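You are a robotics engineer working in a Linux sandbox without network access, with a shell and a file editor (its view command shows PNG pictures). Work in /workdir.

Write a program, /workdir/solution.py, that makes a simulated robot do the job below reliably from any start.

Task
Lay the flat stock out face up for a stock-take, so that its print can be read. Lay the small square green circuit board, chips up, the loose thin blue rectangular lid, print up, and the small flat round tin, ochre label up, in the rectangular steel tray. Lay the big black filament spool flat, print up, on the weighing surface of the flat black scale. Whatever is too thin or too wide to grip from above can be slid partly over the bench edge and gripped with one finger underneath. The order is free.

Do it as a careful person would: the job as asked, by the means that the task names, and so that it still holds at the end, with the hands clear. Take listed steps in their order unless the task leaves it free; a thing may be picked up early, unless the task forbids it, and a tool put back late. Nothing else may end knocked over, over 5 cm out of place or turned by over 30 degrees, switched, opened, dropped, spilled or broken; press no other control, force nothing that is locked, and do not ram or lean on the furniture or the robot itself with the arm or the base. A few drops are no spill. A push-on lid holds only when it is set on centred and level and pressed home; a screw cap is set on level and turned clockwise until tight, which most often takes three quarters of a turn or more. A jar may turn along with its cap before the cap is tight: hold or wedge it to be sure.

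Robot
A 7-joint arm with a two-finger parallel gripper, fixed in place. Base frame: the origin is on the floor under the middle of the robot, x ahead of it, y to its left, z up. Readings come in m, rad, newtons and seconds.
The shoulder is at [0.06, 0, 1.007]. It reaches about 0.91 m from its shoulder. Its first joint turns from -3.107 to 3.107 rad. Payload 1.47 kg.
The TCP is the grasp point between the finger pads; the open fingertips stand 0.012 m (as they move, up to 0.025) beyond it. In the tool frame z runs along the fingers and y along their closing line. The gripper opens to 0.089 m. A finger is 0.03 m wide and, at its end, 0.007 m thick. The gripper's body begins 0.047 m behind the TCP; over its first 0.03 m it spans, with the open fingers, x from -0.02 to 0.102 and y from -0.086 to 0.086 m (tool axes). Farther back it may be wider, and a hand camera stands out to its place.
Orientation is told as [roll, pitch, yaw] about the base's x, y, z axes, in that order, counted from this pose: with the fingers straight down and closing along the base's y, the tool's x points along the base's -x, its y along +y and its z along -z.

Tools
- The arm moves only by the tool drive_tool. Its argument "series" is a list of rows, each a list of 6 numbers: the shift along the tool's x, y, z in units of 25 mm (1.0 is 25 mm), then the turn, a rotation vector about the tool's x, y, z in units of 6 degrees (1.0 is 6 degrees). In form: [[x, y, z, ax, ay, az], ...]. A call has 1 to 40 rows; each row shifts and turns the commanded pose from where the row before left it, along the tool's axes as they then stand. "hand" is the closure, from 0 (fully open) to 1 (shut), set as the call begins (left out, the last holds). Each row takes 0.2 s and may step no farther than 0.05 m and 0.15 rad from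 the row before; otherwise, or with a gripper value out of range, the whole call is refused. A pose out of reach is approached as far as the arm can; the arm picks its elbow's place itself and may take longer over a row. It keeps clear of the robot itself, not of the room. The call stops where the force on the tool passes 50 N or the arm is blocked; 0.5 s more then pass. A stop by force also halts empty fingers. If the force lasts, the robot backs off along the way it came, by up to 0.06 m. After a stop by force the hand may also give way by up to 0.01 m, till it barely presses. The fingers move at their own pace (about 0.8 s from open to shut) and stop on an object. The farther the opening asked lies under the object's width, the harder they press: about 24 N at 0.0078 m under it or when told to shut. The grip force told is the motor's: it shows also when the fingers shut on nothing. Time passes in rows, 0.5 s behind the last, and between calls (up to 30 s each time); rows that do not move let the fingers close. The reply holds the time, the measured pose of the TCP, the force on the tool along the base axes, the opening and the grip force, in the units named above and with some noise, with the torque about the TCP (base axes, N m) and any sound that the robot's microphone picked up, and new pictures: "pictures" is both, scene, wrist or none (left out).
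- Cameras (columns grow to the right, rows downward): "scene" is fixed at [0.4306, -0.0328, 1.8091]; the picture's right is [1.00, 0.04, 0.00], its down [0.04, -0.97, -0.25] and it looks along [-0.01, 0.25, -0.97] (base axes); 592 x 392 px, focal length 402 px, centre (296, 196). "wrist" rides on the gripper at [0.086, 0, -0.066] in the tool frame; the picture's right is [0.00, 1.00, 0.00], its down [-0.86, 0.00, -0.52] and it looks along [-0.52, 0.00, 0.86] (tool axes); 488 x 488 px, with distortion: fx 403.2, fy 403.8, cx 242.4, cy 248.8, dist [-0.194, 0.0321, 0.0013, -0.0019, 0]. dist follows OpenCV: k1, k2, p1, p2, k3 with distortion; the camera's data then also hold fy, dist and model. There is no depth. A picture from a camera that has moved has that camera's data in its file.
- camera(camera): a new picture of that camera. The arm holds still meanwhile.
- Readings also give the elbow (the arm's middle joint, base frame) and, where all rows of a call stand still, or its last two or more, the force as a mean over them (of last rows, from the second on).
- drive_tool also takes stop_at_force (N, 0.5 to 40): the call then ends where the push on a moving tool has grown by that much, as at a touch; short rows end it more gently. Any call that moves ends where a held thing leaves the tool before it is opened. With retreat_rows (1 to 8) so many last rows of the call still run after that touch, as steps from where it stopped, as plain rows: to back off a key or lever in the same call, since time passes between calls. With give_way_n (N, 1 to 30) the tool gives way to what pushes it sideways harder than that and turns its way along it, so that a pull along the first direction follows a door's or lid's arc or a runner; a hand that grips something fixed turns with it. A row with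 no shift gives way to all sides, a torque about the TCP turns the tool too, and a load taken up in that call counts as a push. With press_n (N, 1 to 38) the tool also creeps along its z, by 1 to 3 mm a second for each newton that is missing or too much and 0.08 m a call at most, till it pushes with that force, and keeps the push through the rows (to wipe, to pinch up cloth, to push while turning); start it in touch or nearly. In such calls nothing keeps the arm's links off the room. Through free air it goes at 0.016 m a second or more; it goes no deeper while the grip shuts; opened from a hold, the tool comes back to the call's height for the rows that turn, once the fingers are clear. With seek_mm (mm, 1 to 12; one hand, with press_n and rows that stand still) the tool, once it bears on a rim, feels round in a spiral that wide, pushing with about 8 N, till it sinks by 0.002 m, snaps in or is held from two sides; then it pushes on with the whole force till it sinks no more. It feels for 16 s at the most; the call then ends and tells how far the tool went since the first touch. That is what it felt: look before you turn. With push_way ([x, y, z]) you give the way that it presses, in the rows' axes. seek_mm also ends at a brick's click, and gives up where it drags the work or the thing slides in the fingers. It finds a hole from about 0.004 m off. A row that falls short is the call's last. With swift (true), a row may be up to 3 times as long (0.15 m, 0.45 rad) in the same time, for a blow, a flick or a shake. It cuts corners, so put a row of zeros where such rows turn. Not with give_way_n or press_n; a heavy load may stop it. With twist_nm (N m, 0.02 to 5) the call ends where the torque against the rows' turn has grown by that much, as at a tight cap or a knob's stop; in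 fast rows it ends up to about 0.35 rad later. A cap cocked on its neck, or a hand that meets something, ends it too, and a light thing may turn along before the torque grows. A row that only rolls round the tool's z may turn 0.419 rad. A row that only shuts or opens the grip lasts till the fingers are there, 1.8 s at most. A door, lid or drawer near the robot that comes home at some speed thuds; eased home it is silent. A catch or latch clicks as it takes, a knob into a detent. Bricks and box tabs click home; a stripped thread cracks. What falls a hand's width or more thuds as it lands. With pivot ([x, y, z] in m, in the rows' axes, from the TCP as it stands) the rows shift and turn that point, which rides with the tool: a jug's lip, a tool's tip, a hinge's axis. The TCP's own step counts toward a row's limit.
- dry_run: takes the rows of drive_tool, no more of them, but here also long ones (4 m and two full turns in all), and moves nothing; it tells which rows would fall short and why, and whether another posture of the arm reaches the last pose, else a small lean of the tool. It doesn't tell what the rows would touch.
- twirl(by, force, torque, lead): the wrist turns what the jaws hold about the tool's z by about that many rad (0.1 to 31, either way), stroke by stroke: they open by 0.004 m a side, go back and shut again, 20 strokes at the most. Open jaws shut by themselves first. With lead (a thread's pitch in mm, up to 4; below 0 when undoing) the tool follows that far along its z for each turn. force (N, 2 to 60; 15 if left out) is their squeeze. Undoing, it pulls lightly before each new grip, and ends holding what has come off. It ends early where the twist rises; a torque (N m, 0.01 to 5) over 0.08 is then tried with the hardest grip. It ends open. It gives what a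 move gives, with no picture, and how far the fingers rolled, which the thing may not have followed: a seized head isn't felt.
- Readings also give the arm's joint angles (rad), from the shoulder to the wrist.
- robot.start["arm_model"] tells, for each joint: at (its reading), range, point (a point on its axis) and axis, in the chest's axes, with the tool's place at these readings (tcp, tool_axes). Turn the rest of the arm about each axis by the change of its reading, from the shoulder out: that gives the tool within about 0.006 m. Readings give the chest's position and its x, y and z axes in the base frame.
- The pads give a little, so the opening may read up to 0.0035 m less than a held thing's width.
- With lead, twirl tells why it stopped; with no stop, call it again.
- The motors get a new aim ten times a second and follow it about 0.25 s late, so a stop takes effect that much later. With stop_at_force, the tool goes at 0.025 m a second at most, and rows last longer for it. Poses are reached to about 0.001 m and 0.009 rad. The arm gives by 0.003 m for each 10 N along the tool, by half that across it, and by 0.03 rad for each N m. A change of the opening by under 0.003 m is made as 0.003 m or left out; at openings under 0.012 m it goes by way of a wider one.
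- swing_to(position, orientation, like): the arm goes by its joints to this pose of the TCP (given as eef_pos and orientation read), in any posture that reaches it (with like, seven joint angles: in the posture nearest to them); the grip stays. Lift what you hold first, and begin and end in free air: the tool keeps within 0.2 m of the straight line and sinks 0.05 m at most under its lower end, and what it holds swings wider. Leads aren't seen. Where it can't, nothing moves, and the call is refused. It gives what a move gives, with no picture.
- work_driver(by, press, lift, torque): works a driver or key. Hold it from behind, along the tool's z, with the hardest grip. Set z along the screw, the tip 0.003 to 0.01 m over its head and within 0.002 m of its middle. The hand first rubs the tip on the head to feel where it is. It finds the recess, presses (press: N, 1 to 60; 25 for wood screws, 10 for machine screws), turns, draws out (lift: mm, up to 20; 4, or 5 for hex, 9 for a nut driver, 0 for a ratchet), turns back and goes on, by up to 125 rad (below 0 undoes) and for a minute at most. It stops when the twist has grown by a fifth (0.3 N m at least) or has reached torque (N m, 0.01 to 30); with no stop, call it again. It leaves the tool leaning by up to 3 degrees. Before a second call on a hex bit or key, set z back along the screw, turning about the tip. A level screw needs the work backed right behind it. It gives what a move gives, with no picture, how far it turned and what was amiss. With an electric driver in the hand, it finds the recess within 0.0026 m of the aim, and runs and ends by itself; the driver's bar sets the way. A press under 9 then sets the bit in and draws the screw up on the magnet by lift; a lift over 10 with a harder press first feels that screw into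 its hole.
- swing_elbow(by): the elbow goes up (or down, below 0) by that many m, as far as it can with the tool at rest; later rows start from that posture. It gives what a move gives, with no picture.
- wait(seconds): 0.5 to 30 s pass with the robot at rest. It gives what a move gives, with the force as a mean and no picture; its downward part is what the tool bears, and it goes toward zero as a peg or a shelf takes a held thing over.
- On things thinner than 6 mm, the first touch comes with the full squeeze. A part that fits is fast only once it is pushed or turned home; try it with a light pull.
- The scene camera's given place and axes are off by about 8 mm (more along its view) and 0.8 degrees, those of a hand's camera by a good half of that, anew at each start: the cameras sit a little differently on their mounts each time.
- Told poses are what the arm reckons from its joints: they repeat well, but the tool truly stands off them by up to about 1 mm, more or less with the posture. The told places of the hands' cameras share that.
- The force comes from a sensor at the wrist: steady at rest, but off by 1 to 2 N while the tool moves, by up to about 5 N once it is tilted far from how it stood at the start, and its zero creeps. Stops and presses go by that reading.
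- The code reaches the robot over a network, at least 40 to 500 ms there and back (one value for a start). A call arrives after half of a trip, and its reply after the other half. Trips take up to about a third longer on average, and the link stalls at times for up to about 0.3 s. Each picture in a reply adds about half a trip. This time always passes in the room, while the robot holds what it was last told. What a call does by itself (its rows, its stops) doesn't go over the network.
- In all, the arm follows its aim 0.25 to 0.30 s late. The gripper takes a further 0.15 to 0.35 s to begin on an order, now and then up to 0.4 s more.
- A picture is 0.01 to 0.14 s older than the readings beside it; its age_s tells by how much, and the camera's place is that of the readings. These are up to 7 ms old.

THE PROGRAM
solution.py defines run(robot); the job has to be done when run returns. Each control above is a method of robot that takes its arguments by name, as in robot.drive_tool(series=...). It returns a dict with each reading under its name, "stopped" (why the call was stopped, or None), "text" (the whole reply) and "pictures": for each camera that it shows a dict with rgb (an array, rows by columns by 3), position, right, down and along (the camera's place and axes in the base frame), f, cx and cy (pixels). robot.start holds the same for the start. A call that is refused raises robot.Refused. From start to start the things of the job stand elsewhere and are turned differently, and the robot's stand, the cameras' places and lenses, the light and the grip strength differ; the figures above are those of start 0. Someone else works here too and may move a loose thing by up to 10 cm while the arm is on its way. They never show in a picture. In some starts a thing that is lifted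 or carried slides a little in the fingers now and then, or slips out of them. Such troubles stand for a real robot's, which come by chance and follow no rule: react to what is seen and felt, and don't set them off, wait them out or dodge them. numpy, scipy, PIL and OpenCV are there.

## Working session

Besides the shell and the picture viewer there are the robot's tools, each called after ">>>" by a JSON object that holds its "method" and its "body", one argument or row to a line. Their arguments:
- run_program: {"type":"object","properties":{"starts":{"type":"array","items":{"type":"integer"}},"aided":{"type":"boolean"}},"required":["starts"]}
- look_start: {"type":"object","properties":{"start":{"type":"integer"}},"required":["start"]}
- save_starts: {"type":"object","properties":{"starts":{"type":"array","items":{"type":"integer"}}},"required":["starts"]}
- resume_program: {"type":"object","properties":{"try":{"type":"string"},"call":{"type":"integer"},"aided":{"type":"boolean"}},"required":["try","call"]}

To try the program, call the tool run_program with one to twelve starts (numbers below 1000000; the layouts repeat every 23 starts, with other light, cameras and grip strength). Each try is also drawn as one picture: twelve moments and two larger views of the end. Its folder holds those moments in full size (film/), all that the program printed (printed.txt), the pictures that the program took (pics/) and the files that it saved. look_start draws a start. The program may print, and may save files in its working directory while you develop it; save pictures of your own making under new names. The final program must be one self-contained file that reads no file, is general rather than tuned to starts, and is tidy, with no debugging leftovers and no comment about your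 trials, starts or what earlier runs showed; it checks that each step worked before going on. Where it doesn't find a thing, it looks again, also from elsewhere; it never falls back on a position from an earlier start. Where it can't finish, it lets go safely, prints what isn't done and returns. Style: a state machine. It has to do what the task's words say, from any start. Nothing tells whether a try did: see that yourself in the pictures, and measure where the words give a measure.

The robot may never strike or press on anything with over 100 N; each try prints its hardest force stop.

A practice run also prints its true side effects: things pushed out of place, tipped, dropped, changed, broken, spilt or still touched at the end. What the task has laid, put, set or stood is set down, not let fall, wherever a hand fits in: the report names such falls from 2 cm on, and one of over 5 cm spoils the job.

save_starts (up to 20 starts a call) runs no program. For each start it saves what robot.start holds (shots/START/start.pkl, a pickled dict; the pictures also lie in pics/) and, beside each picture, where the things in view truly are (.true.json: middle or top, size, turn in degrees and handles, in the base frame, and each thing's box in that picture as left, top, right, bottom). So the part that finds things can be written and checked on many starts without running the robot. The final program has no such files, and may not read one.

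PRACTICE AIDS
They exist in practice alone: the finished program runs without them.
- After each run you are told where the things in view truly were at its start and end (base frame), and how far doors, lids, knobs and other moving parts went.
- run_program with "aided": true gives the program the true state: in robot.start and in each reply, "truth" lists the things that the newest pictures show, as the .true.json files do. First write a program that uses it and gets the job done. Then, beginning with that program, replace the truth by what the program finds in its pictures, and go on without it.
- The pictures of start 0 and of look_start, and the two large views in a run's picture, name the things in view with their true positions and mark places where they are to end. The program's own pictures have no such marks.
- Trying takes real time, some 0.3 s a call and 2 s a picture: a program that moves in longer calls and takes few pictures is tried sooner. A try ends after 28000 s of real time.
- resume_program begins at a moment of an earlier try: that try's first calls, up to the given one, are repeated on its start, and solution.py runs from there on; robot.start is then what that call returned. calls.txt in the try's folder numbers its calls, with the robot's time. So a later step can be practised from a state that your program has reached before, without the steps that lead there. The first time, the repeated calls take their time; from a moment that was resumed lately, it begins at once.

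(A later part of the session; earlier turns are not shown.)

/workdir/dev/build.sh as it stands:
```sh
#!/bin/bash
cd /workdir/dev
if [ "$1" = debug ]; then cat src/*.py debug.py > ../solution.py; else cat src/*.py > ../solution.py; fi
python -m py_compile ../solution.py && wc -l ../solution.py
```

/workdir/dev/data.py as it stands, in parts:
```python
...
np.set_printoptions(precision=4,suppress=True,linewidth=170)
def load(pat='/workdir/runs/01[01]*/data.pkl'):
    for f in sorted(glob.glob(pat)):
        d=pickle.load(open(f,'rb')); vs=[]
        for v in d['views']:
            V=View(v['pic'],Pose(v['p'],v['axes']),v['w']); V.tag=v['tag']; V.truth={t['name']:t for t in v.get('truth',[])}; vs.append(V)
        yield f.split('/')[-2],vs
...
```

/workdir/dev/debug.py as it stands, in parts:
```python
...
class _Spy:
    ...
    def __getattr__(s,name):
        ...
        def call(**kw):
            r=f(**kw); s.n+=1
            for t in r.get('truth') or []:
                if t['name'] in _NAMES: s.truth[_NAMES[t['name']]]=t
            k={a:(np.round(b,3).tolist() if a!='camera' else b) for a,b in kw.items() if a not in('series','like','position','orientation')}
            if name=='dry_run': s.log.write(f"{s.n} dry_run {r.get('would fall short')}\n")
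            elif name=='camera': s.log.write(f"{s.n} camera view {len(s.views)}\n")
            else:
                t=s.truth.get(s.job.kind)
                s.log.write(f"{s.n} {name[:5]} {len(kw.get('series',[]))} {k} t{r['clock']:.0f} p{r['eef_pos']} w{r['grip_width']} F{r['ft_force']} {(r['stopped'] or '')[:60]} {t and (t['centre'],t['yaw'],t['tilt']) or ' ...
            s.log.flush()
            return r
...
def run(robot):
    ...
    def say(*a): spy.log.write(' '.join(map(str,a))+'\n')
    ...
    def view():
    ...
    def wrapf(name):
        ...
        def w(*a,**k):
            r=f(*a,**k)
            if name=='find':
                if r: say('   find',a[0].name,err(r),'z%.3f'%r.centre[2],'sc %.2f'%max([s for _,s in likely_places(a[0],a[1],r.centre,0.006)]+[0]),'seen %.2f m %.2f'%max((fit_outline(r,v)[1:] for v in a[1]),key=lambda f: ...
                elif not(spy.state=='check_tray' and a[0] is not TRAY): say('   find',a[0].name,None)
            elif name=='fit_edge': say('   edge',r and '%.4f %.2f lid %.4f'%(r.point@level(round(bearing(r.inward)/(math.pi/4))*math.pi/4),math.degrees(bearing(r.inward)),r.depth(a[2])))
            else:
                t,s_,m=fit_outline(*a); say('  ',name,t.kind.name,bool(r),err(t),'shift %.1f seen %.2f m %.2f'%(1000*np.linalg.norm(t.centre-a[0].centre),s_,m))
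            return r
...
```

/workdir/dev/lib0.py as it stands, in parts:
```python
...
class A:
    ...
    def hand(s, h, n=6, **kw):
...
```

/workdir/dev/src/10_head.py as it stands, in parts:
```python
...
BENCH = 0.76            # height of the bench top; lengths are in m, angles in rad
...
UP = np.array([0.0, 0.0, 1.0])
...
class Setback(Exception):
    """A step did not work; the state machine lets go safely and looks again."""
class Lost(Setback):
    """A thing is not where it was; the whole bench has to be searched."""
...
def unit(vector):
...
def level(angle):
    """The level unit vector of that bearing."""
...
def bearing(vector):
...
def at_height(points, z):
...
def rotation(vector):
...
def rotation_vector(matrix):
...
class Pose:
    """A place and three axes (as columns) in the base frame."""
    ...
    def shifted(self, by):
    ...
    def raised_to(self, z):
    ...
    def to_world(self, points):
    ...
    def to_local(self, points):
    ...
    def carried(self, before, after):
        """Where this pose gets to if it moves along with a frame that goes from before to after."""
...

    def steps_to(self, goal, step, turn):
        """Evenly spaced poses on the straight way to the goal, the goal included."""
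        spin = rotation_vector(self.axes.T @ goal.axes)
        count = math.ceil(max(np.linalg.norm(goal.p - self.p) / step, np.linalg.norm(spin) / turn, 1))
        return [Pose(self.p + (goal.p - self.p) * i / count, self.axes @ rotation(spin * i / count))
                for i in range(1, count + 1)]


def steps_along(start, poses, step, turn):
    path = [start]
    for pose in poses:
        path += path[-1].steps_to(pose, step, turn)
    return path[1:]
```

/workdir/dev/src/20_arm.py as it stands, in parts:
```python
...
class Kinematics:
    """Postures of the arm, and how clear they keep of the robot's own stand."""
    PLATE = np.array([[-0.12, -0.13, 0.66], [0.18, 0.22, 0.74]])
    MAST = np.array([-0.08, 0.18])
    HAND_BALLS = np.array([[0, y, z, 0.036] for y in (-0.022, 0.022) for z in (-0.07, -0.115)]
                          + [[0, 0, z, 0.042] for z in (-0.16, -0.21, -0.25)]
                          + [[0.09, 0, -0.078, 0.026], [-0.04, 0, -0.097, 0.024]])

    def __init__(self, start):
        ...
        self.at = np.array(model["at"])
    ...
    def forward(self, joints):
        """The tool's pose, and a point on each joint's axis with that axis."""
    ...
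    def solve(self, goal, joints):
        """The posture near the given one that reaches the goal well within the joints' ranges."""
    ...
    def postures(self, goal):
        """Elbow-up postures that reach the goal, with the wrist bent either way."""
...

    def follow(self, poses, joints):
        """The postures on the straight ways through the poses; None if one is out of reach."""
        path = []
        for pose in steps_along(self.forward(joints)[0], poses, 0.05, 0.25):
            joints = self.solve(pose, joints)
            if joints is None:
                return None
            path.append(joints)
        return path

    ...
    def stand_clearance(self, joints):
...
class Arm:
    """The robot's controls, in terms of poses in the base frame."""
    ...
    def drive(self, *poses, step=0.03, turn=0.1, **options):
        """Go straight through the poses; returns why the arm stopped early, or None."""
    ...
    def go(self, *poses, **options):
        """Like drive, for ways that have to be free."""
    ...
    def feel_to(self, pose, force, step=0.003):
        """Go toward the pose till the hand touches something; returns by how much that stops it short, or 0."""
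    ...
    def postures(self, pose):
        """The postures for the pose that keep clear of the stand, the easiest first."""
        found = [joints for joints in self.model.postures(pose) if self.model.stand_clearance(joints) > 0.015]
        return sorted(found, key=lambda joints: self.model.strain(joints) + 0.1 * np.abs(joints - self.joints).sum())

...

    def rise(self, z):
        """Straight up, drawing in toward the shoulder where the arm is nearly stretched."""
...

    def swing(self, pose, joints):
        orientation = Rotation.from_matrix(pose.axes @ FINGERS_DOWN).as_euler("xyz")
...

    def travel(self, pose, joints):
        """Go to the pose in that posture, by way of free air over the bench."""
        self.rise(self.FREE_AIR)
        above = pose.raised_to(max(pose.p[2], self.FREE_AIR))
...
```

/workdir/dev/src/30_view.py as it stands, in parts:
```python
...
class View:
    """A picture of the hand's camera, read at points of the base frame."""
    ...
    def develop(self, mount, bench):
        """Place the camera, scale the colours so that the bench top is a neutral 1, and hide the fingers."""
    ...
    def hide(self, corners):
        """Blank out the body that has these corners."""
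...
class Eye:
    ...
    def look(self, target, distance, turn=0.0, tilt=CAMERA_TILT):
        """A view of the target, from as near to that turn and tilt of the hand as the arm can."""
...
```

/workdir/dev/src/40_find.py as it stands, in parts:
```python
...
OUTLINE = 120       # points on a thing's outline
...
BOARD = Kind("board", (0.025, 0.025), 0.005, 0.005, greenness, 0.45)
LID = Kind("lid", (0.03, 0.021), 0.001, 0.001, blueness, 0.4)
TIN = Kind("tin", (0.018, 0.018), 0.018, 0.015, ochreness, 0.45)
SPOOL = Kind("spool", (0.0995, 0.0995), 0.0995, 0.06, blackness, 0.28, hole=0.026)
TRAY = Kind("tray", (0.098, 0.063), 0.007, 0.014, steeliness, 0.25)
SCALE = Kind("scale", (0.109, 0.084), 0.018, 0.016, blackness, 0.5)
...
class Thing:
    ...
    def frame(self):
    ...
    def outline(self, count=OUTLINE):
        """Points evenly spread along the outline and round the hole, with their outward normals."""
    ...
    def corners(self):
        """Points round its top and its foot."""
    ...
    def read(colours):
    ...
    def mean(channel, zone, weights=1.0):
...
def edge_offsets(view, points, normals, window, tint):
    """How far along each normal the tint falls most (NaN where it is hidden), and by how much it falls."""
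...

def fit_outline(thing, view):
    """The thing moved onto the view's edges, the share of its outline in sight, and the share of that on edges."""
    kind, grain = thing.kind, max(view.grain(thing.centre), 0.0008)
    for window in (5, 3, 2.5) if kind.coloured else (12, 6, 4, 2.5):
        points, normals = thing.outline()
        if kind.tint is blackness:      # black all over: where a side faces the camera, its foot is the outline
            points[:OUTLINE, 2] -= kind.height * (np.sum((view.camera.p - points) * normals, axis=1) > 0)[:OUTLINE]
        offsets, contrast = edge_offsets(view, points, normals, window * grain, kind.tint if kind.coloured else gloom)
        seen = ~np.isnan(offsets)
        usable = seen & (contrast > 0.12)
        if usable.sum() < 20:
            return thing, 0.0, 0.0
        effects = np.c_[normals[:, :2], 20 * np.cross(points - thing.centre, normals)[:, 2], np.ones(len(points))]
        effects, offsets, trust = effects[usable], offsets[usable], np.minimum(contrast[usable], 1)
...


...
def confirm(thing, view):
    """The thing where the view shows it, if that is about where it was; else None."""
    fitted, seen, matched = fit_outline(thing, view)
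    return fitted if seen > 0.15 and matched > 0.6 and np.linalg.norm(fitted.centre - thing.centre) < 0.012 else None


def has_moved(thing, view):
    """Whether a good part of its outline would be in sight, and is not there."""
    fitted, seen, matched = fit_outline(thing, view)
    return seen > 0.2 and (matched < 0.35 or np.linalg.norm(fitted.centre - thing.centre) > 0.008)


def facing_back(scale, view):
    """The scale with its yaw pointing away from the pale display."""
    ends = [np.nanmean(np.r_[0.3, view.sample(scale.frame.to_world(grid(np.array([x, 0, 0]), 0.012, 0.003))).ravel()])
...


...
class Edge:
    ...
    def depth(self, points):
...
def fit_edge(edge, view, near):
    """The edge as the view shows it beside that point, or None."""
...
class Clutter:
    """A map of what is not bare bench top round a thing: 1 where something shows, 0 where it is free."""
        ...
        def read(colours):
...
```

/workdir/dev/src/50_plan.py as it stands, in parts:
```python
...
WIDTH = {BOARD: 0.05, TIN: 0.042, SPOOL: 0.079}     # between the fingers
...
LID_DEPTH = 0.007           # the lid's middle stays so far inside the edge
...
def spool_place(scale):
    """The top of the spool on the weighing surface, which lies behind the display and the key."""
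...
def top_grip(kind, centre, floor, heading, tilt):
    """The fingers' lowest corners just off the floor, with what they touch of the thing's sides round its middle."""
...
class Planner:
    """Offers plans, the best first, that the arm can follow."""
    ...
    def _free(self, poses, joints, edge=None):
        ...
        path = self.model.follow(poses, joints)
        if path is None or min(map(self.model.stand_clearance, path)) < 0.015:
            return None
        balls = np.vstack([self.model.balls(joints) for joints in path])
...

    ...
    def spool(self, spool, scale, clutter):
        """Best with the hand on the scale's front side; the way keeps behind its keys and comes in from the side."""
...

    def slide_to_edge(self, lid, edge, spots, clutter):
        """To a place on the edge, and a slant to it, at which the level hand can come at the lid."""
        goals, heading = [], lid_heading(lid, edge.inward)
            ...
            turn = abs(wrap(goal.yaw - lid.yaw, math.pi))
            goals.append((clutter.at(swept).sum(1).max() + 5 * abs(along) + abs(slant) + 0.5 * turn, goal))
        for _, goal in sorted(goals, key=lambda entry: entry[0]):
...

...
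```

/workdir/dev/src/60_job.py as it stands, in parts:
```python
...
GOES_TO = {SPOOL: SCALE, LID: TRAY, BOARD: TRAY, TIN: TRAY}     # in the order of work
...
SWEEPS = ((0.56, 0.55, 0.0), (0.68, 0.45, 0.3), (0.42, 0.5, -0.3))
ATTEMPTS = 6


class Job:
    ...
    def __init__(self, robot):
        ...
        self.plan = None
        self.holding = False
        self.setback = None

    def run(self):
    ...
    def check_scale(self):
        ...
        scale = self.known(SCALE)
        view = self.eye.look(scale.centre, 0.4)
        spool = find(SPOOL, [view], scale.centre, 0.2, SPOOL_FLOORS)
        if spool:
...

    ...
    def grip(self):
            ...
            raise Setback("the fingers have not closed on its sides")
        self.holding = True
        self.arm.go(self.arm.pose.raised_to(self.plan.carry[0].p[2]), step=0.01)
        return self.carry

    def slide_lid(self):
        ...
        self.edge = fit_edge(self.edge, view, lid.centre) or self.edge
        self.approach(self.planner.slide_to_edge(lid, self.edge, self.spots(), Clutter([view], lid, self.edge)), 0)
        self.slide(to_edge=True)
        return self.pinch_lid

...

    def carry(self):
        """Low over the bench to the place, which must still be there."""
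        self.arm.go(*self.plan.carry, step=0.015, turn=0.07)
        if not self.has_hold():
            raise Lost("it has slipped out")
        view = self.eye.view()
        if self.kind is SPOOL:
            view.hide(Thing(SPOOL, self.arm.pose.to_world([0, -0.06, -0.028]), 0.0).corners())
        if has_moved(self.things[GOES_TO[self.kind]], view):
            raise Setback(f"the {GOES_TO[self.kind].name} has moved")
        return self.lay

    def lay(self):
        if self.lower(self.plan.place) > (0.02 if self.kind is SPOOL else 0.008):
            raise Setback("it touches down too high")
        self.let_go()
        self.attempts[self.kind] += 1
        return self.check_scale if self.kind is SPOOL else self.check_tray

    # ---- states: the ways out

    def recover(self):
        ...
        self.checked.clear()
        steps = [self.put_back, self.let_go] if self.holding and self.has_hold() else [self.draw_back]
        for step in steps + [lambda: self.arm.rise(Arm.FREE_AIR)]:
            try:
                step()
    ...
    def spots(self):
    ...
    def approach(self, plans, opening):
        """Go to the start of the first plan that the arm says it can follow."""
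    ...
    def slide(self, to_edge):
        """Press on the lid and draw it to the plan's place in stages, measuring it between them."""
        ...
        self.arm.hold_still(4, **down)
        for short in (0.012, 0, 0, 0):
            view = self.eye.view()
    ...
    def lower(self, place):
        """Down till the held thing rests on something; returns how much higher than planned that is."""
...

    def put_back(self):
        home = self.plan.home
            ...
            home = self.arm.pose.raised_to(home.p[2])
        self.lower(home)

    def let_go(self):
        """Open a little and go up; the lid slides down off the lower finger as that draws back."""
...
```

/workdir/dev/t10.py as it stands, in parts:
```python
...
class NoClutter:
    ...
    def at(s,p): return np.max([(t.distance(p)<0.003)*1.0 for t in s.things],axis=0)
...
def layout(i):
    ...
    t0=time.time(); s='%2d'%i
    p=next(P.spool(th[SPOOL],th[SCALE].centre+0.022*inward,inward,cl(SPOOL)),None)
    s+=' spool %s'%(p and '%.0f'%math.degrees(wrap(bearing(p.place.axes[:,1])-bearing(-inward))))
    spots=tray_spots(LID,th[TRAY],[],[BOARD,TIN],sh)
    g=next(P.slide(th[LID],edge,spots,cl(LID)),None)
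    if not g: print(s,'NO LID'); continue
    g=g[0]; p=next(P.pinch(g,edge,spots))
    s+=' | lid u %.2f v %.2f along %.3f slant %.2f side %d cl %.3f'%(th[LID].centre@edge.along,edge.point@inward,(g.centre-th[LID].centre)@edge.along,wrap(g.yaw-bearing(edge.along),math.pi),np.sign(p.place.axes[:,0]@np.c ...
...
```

View /workdir/dev/m1.png

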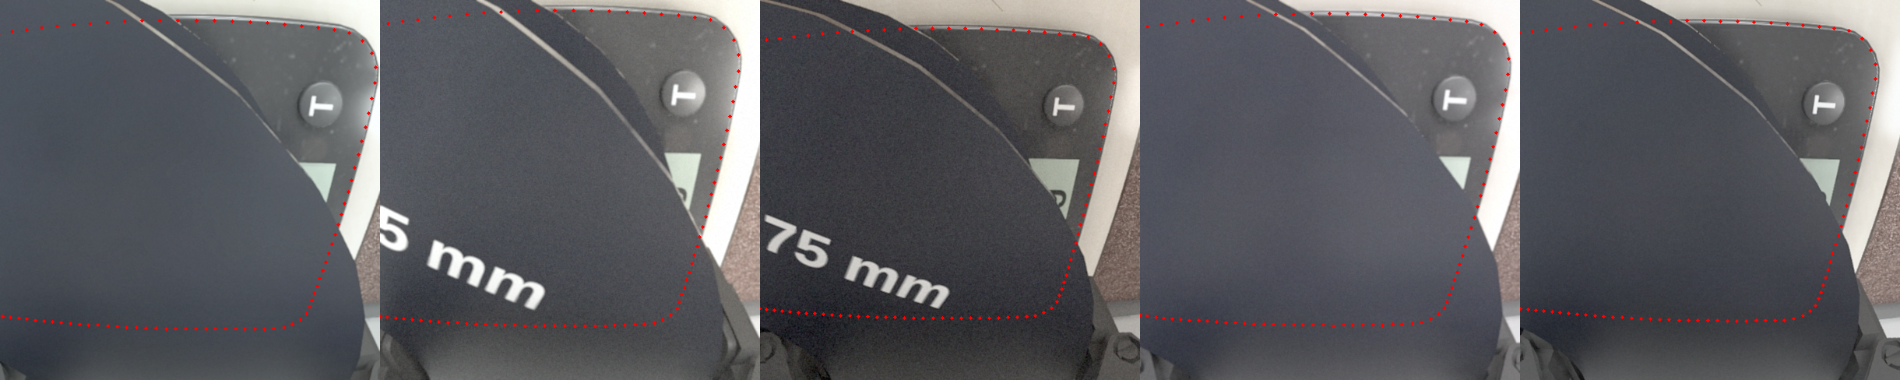

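```bash
cd /workdir && python - <<'E'
import re
def sub(f,a,b):
    s=open(f).read(); assert s.count(a)==1,(f,a,s.count(a)); open(f,'w').write(s.replace(a,b))
f='dev/src/20_arm.py'
sub(f,'''    def follow(self, poses, joints):
        """The postures on the straight ways through the poses; None if one is out of reach."""
        path = []
        for pose in steps_along(self.forward(joints)[0], poses, 0.05, 0.25):
            joints = self.solve(pose, joints)
            if joints is None:
                return None
''','''    def follow(self, poses, joints):
        """The postures on the straight ways through the poses; None if one is out of reach or too near the stand."""
        path = []
        for pose in steps_along(self.forward(joints)[0], poses, 0.05, 0.25):
            joints = self.solve(pose, joints)
            if joints is None or self.stand_clearance(joints) < self.CLEAR:
                return None
''')
sub(f,'''    MAST = np.array([-0.08, 0.18])
''','''    MAST = np.array([-0.08, 0.18])
    CLEAR = 0.015
''')
sub(f,'''        found = [joints for joints in self.model.postures(pose) if self.model.stand_clearance(joints) > 0.015]
''','''        found = [joints for joints in self.model.postures(pose) if self.way_up(pose, joints)]
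''')
sub(f,'''        """The postures for the pose that keep clear of the stand, the easiest first."""''','''        """The postures for the pose that can be come at from free air, the easiest first."""''')
s=open(f).read()
i=s.index('    def rise(self, z):'); j=s.index('    def swing(self')
s=s[:i]+'''    def way_up(self, pose, joints):
        """The pose in free air over this one, with its posture; farther out or in where the arm needs that."""
        outward = unit(at_height(pose.p - self.model.shoulder, 0))
        for out in (0, 0.05, -0.04, 0.1, 0.15) if pose.p[2] < self.FREE_AIR - 0.01 else (0,):
            above = pose.raised_to(max(pose.p[2], self.FREE_AIR)).shifted(out * outward)
            path = self.model.follow([above], joints)
            if path:
                return above, path[-1]
        return None

    def rise(self):
        if self.pose.p[2] < self.FREE_AIR - 0.01:
            way = self.way_up(self.pose, self.joints)
            self.drive(way[0] if way else self.pose.raised_to(self.FREE_AIR), step=0.04)

'''+s[j:]
i=s.index('        self.rise(self.FREE_AIR)')
s=s[:i]+'''        self.rise()
        self.swing(*self.way_up(pose, joints))
        if np.linalg.norm(self.pose.p - pose.p) > 0.005:
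            self.go(pose)


'''
open(f,'w').write(s)

f='dev/src/50_plan.py'
sub(f,'''        if path is None or min(map(self.model.stand_clearance, path)) < 0.015:
''','''        if path is None:
''')

f='dev/src/40_find.py'
sub(f,'''        if usable.sum() < 20:
            return thing, 0.0, 0.0
''','''        if usable.sum() < 8:
            return thing, seen.mean(), 0.0
''')
sub(f,'''        points, normals = thing.outline()
        if kind.tint is blackness:      # black all over: where a side faces the camera, its foot is the outline
            points[:OUTLINE, 2] -= kind.height * (np.sum((view.camera.p - points) * normals, axis=1) > 0)[:OUTLINE]
        offsets, contrast = edge_offsets(view, points, normals, window * grain, kind.tint if kind.coloured else gloom)
''','''        points, normals, offsets, contrast = outline_offsets(thing, view, window * grain)
''')
sub(f,'''def fit_outline(thing, view):
''','''def outline_offsets(thing, view, window):
    """Points and normals of the thing's outline, with the offsets and contrasts of the view's edges there."""
    kind, (points, normals) = thing.kind, thing.outline()
    if kind.tint is blackness:      # black all over: where a side faces the camera, its foot is the outline
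        points[:OUTLINE, 2] -= kind.height * (np.sum((view.camera.p - points) * normals, axis=1) > 0)[:OUTLINE]
    return (points, normals, *edge_offsets(view, points, normals, window, kind.tint if kind.coloured else gloom))


def fit_outline(thing, view):
''')
E
cat > dev/t11.py <<'E'
from data import *
K={k.name:k for k in (LID,TRAY,SPOOL,BOARD,TIN,SCALE)}
rng=np.random.default_rng(0)
def stat(th,V):
    p,n,o,c=outline_offsets(th,V,0.004); seen=~np.isnan(o)
    return seen.sum(), (np.mean(c[seen]>0.12) if seen.any() else 1), (np.mean(c[seen]>0.3) if seen.any() else 1),(np.median(c[seen]) if seen.any() else 1)
for f in sorted(glob.glob(sys.argv[1]+'/data.pkl')):
    d=pickle.load(open(f,'rb')); last=None
    for v in d['views']:
        if v['tag'] in('carry','lay'):
            V=View(v['pic'],Pose(v['p'],v['axes']),v['w']); V.develop(d['mount'],d['bench'])
            k=K[v['kind']]; th=Thing(GOES_TO[k],*v['things'][GOES_TO[k].name])
            if k is SPOOL: V.hide(Thing(SPOOL, V.hand.to_world([0, -0.06, -0.028]), 0.0).corners())
            r=[]
            for i in range(60):
                t=replace(th,centre=th.centre+level(rng.uniform(0,7))*rng.uniform(.03,.1),yaw=th.yaw+rng.uniform(-.1,.1)*(i%2)); r.append(stat(t,V))
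            r=np.array(r); ok=r[:,0]>=6
            print(f.split('/')[-2],k.name,np.round(stat(th,V),2),'moved: n>=6',ok.mean().round(2),np.percentile(r[ok,1],[50,90,100]).round(2),np.percentile(r[ok,2],[50,90,100]).round(2))
E
cd dev && python t11.py '/workdir/runs/01[28]*'
```

```text
012_start0 spool [21.    1.    1.    0.85] moved: n>=6 0.45 [0.17 0.62 1.  ] [0.1  0.47 1.  ]
012_start0 lid [37.    1.    0.89  0.98] moved: n>=6 1.0 [0.   0.28 0.55] [0.   0.16 0.53]
012_start0 board [59.    1.    1.    0.77] moved: n>=6 1.0 [0.28 0.51 0.61] [0.17 0.34 0.55]
012_start0 tin [65.    1.    0.94  0.56] moved: n>=6 1.0 [0.25 0.49 0.9 ] [0.18 0.32 0.48]
018_start13 spool [24.    1.    1.    0.78] moved: n>=6 0.37 [0.19 0.7  1.  ] [0.15 0.33 1.  ]
018_start13 lid [37.    1.    0.84  0.82] moved: n>=6 1.0 [0.   0.31 0.5 ] [0.   0.26 0.36]
018_start13 board [59.    0.98  0.81  0.85] moved: n>=6 1.0 [0.22 0.54 0.87] [0.14 0.39 0.73]
018_start13 tin [55.    0.98  0.76  0.63] moved: n>=6 1.0 [0.26 0.53 0.65] [0.12 0.31 0.41]
018_start17 spool [25.    1.    1.    0.84] moved: n>=6 0.53 [0.32 0.66 0.88] [0.09 0.56 0.88]
018_start17 lid [38.    0.34  0.16  0.05] moved: n>=6 1.0 [0.   0.34 0.97] [0.   0.25 0.91]
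018_start17 lid [29.    1.    1.    1.18] moved: n>=6 1.0 [0.   0.22 0.58] [0.   0.21 0.58]
018_start17 board [34.    1.    1.    0.79] moved: n>=6 1.0 [0.15 0.58 0.75] [0.09 0.34 0.65]
018_start17 tin [53.    1.    1.    0.88] moved: n>=6 1.0 [0.17 0.42 0.66] [0.12 0.39 0.57]
018_start2 spool [18.    1.    1.    0.68] moved: n>=6 0.33 [0.2  0.57 0.81] [0.04 0.29 0.56]
018_start2 board [59.    1.    0.68  0.44] moved: n>=6 1.0 [0.16 0.45 0.59] [0.08 0.23 0.32]
018_start2 tin [32.    1.    0.94  0.5 ] moved: n>=6 1.0 [0.2  0.75 0.93] [0.08 0.41 0.7 ]
018_start6 spool [25.   1.   1.   0.8] moved: n>=6 0.6 [0.59 0.83 0.93] [0.1  0.71 0.83]
018_start6 lid [38.    1.    0.95  0.64] moved: n>=6 1.0 [0.05 0.23 0.62] [0.   0.12 0.6 ]
018_start6 board [65.    1.    0.92  0.72] moved: n>=6 1.0 [0.27 0.53 0.94] [0.12 0.28 0.66]
018_start6 tin [65.    0.98  0.83  0.63] moved: n>=6 1.0 [0.25 0.58 0.76] [0.12 0.33 0.65]
```

```bash
cd /workdir && cat > dev/ed.py <<'E'
def sub(f,a,b):
    f='/workdir/dev/'+f; s=open(f).read(); assert s.count(a)==1,(f,a,s.count(a)); open(f,'w').write(s.replace(a,b))
def between(f,a,b,new):
    f='/workdir/dev/'+f; s=open(f).read(); i=s.index(a); j=s.index(b,i); open(f,'w').write(s[:i]+new+s[j:])
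H,A,V,F,P,J=('src/'+n+'.py' for n in ('10_head','20_arm','30_view','40_find','50_plan','60_job'))
E
cd dev && python - <<'E'
from ed import *
between(F,'def has_moved','def facing_back','''def has_moved(thing, view):
    """Whether some of its outline would be in sight, and is not there."""
    *_, offsets, contrast = outline_offsets(thing, view, 0.004)
    seen = ~np.isnan(offsets)
    return seen.sum() >= 8 and np.mean(contrast[seen] > 0.12) < 0.75


''')
sub(F,'if seen > 0.15 and matched','if seen > 0.1 and matched')
sub(J,'''        self.holding = False
        self.setback = None
''','''        self.load = None        # the corners of what the hand holds, in the tool frame
        self.tried = []         # the places on the edge that the lid has been slid to
        self.setback = None
''')
sub(J,'''        view = self.eye.look(scale.centre, 0.4)
''','''        view = self.eye.look(scale.centre - 0.03 * level(scale.yaw), 0.42)
''')
sub(J,'''        self.holding = True
        self.arm.go(self.arm.pose.raised_to(self.plan''','''        self.load = self.arm.pose.to_local(self.things[self.kind].corners())
        self.arm.go(self.arm.pose.raised_to(self.plan''')
sub(J,'''        self.holding = True
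        return self.carry
''','''        self.load = self.arm.pose.to_local(lid.corners())
        return self.carry
''')
sub(J,'''        self.approach(self.planner.slide_to_edge(lid, self.edge, self.spots(), Clutter([view], lid, self.edge)), 0)
        self.slide(to_edge=True)
''','''        clutter = Clutter([view], lid, self.edge)
        self.approach(self.planner.slide_to_edge(lid, self.edge, self.spots(), clutter, self.tried), 0)
        self.slide(to_edge=True)
        self.tried.append(self.things[LID].centre)
''')
between(J,'    def carry(self):','    # ---- states: the ways out','''    def carry(self):
        """Low over the bench to just above the place."""
        self.arm.go(*self.plan.carry, step=0.015, turn=0.07)
        return self.lay

    def lay(self):
        """Feel down onto the place, with a look on the way that it is still there; then let go."""
        place = self.plan.place
        self.check_load()
        if not self.arm.feel_to(place.shifted(0.007 * UP), TOUCH[self.kind]):
            self.check_load()
            self.arm.feel_to(place.shifted(-0.005 * UP), TOUCH[self.kind], step=0.001)
        if self.arm.pose.p[2] - place.p[2] > (0.02 if self.kind is SPOOL else 0.008):
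            raise Setback("it touches down too high")
        self.let_go()
        self.attempts[self.kind] += 1
        return self.check_scale if self.kind is SPOOL else self.check_tray

''')
sub(J,'''if self.holding and self.has_hold() else [self.draw_back]
        for step in steps + [lambda: self.arm.rise(Arm.FREE_AIR)]:''','''if self.has_hold() else [self.draw_back]
        for step in steps + [self.arm.rise]:''')
sub(J,'''        self.holding = False
        return self.survey if''','''        self.load = None
        return self.survey if''')
sub(J,"self.arm.rise(Arm.FREE_AIR)\n        for kind","self.arm.rise()\n        for kind")
sub(J,'''ATTEMPTS = 6
''','''TOUCH = {SPOOL: 7, LID: 2, BOARD: 3, TIN: 3}                    # newtons that tell it has been set down
ATTEMPTS = 6
''')
between(J,'        for short in (0.012, 0, 0, 0):','    def put_back','''        for _ in range(12):
            view = self.eye.view()
            lid = confirm(self.things[LID], view)
            if not lid:
                raise Setback("it does not follow the fingers")
            if to_edge:
                self.edge = fit_edge(self.edge, view, lid.centre) or self.edge
                goal = goal.shifted((LID_DEPTH - self.edge.depth(goal.p)) * self.edge.inward)
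            distance = np.linalg.norm(goal.p - lid.centre)
            if distance < 0.002:
                break
            stage = lid.frame.toward(goal, 1 if distance < 0.018 else min(0.05, distance - 0.012) / distance)
            hand = self.arm.pose
            stopped = self.arm.drive(hand.carried(lid.frame, stage), step=0.005, turn=0.04, **down)
            moved = lid.frame.carried(hand, self.arm.pose)
            self.things[LID] = Thing(LID, at_height(moved.p, lid.centre[2]), bearing(moved.axes[:, 0]))
            if stopped:
                raise Setback(stopped)
        self.arm.go(self.arm.pose.shifted(0.03 * UP), step=0.006)

    def has_hold(self):
        return self.load is not None and self.arm.opening > (0.0005 if self.kind is LID else WIDTH[self.kind] - 0.01)

    def check_load(self):
        """The thing must still be in the hand, and its place where it was."""
        if not self.has_hold():
            raise Lost("it has slipped out")
        view = self.eye.view()
        view.hide(self.arm.pose.to_world(self.load))
        if has_moved(self.things[GOES_TO[self.kind]], view):
            raise Setback(f"the {GOES_TO[self.kind].name} has moved")

''')
sub(J,'''        self.lower(home)
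''','''        self.arm.feel_to(home.shifted(-0.005 * UP), TOUCH[self.kind], step=0.002)
''')
sub(J,'''step=0.01)
        self.holding = False
''','''step=0.01)
        self.load = None
''')
between(H,'    def steps_to','def steps_along','''    def toward(self, goal, part):
        """The pose that part of the straight way to the goal."""
        spin = rotation_vector(self.axes.T @ goal.axes)
        return Pose(self.p + part * (goal.p - self.p), self.axes @ rotation(part * spin))

    def steps_to(self, goal, step, turn):
        """Evenly spaced poses on the straight way to the goal, the goal included."""
        spin = rotation_vector(self.axes.T @ goal.axes)
        count = math.ceil(max(np.linalg.norm(goal.p - self.p) / step, np.linalg.norm(spin) / turn, 1))
        return [self.toward(goal, i / count) for i in range(1, count + 1)]


''')
sub(P,'''    def slide_to_edge(self, lid, edge, spots, clutter):
        """To a place on the edge, and a slant to it, at which the level hand can come at the lid."""''','''    def slide_to_edge(self, lid, edge, spots, clutter, tried):
        """To a place on the edge, and a slant to it, at which the level hand can come at the lid; best a fresh one."""''')
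sub(P,'''            goals.append((clutter.at(swept).sum(1).max() + 5 * abs(along) + abs(slant) + 0.5 * turn, goal))''','''            stale = sum(np.linalg.norm(centre - place) < 0.04 for place in tried)
            goals.append((clutter.at(swept).sum(1).max() + 5 * abs(along) + abs(slant) + 0.5 * turn + 0.2 * stale ** 2, goal))''')
sub('debug.py',"t,s_,m=fit_outline(*a); say(","t,s_,m=fit_outline(*a); *_,o_,c_=outline_offsets(*a,0.004); m=m if name=='confirm' else np.mean(c_[~np.isnan(o_)]>0.12); say(")
sub('debug.py',"            r=f(**kw); s.n+=1\n","            try: r=f(**kw)\n            except s.Refused as e: s.log.write(f'   REFUSED {name} {e} {kw.get(\"position\")} {kw.get(\"like\")}\\n'); raise\n            s.n+=1\n")
E
python - <<'E'
import re
s=open('t10.py').read()
s=s.replace("P.spool(th[SPOOL],th[SCALE].centre+0.022*inward,inward,cl(SPOOL))","P.spool(th[SPOOL],replace(th[SCALE],yaw=bearing(inward)),cl(SPOOL))")
s=s.replace("g=next(P.slide(th[LID],edge,spots,cl(LID)),None)","P.tall=Thing(SPOOL,spool_place(replace(th[SCALE],yaw=bearing(inward))),0); g=next(P.slide_to_edge(th[LID],edge,spots,cl(LID),[]),None)")
s=s.replace("g=g[0]; p=","f=th[LID].frame.carried(g.approach[-1],g.place); g=Thing(LID,f.p,bearing(f.axes[:,0])); p=")
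open('t10.py','w').write(s)
E
nproc; (for i in 0 1 2 3; do python t10.py $(seq $i 4 22) & done; wait) 2>&1 | sort -n
```

```text
2
 0 spool -0 | lid u 0.29 v 0.36 along -0.000 slant 0.00 side 1 cl 0.033 c-0.5 | board tilt 0.55 c-0.2 | tin tilt 0.55 c0.0 7s
 1 spool -0 | lid u 0.29 v 0.36 along -0.000 slant 0.00 side 1 cl 0.033 c-0.6 | board tilt 0.55 c-0.4 | tin tilt 0.55 c-0.3 7s
 2 spool 0 | lid u -0.06 v 0.31 along -0.225 slant -0.35 side -1 cl 0.023 c1.0 | board tilt 0.55 c1.4 | tin tilt 0.55 c1.9 24s
 3 spool 30 | lid u 0.24 v 0.36 along 0.050 slant 0.00 side 1 cl 0.033 c-0.6 | board tilt 0.55 c-0.3 | tin tilt 0.55 c-0.0 9s
 4 spool -0 | lid u 0.24 v 0.36 along 0.050 slant 0.00 side 1 cl 0.033 c-0.6 | board tilt 0.55 c-0.4 | tin tilt 0.55 c-0.3 8s
 5 spool -0 | lid u 0.29 v 0.36 along -0.000 slant 0.00 side 1 cl 0.033 c-0.4 | board tilt 0.55 c-0.3 | tin tilt 0.55 c0.2 5s
 6 spool -0 | lid u 0.24 v 0.41 along -0.000 slant 0.00 side 1 cl 0.020 c-0.5 | board tilt 0.55 c-0.1 | tin tilt 0.55 c2.7 5s
 7 spool -0 | lid u 0.29 v 0.31 along -0.000 slant 0.00 side 1 cl 0.032 c-0.6 | board tilt 0.55 c-0.4 | tin tilt 0.55 c-0.3 7s
 8 spool -0 | lid u 0.29 v 0.41 along 0.000 slant 0.00 side 1 cl 0.053 c-0.6 | board tilt 0.55 c-0.1 | tin tilt 0.55 c0.2 6s
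 9 spool -0 | lid u 0.34 v 0.31 along -0.000 slant 0.00 side 1 cl 0.075 c0.2 | board tilt 0.55 c-0.1 | tin tilt 0.55 c0.1 5s
10 spool -0 | lid u 0.29 v 0.36 along -0.000 slant 0.00 side 1 cl 0.033 c-0.5 | board tilt 0.55 c-0.2 | tin tilt 0.55 c0.0 5s
11 spool 30 | lid u 0.24 v 0.36 along 0.050 slant 0.00 side 1 cl 0.033 c-0.5 | board tilt 0.55 c-0.1 | tin tilt 0.55 c1.8 7s
12 spool -0 | lid u 0.29 v 0.36 along -0.000 slant 0.00 side 1 cl 0.033 c-0.6 | board tilt 0.55 c-0.4 | tin tilt 0.55 c-0.3 6s
13 spool -0 | lid u 0.34 v 0.41 along 0.000 slant 0.00 side 1 cl 0.091 c-0.6 | board tilt 0.55 c-0.1 | tin tilt 0.55 c2.7 5s
14 spool -0 | lid u 0.29 v 0.36 along -0.000 slant 0.00 side 1 cl 0.033 c-0.6 | board tilt 0.55 c-0.0 | tin tilt 0.55 c0.2 5s
15 spool -0 | lid u 0.29 v 0.31 along -0.000 slant 0.00 side 1 cl 0.032 c-0.6 | board tilt 0.55 c-0.3 | tin tilt 0.55 c0.0 8s
16 spool -0 | lid u 0.14 v 0.31 along 0.150 slant 0.00 side 1 cl 0.032 c-0.6 | board tilt 0.55 c-0.3 | tin tilt 0.55 c-0.1 11s
17 spool -0 | lid u 0.04 v 0.31 along 0.250 slant 0.00 side 1 cl 0.032 c-0.6 | board tilt 0.55 c-0.1 NO tin 18s
18 spool -0 | lid u 0.29 v 0.36 along -0.000 slant 0.00 side 1 cl 0.033 c-0.6 | board tilt 0.55 c-0.3 | tin tilt 0.55 c-0.3 3s
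19 spool -0 | lid u 0.29 v 0.31 along -0.000 slant 0.00 side 1 cl 0.032 c-0.5 | board tilt 0.55 c-0.3 | tin tilt 0.55 c0.1 5s
20 spool -0 | lid u 0.34 v 0.31 along -0.000 slant 0.00 side 1 cl 0.075 c-0.6 | board tilt 0.55 c-0.3 | tin tilt 0.55 c-0.1 6s
21 spool -0 | lid u 0.24 v 0.36 along 0.050 slant 0.00 side 1 cl 0.033 c-0.6 | board tilt 0.55 c-0.3 | tin tilt 0.55 c0.0 5s
22 spool -0 | lid u 0.34 v 0.36 along 0.000 slant 0.00 side 1 cl 0.077 c-0.6 | board tilt 0.55 c-0.3 | tin tilt 0.55 c-0.3 3s
```

```bash
cd /workdir/dev && python - <<'E'
from t10 import *
r,th,T=layout(17); print({k.name:t.centre for k,t in th.items()})
d=pickle.load(open('/workdir/runs/018_start17/data.pkl','rb')); print(d['views'][-1]['things'])
r.start.setdefault('stopped',None); arm=Arm(r); P=Planner(arm); sh=arm.model.shoulder
thing=th[TIN]; outward=bearing(thing.centre-sh); print(np.linalg.norm((thing.centre-sh)[:2]))
for tilt in (.3,.55,.7,.85):
    g=top_grip(TIN,thing.centre,BENCH,outward,tilt).shifted(0.04*UP); print(tilt,len(arm.model.postures(g)),len(arm.postures(g)),[arm.way_up(g,j)[0].p-g.p for j in arm.postures(g)])
E
```

```text
{'board': array([0.609, 0.384, 0.765]), 'tray': array([0.582, 0.056, 0.774]), 'lid': array([0.304, 0.247, 0.761]), 'tin': array([0.354, 0.453, 0.775]), 'spool': array([0.148, 0.47 , 0.82 ])}
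{'spool': (array([0.0248, 0.6393, 0.838 ]), np.float64(-1.6263366953052831e-16)), 'lid': (array([ 0.647, -0.042,  0.765]), np.float64(1.7158904101986905)), 'board': (array([0.6256, 0.0495, 0.769 ]), np.float64(0.13872462096750587)), 'tin': (array([ 0.5924, -0.0434,  0.779 ]), np.float64(3.906986611646998e-17)), 'scale': (array([0.0102, 0.6245, 0.776 ]), np.float64(0.7854006416664917)), 'tray': (array([0.6096, 0.0042, 0.774 ]), np.float64(1.710577965613345))}
0.5399033432013549
0.3 1 1 [array([0.   , 0.   , 0.151])]
0.55 2 2 [array([0.  , 0.  , 0.15]), array([0.  , 0.  , 0.15])]
0.7 2 2 [array([0.    , 0.    , 0.1503]), array([0.0272, 0.0419, 0.1503])]
0.85 1 1 [array([0.    , 0.    , 0.1511])]
```

```bash
cd /workdir && dev/build.sh debug
```

```text
1428 ../solution.py
```

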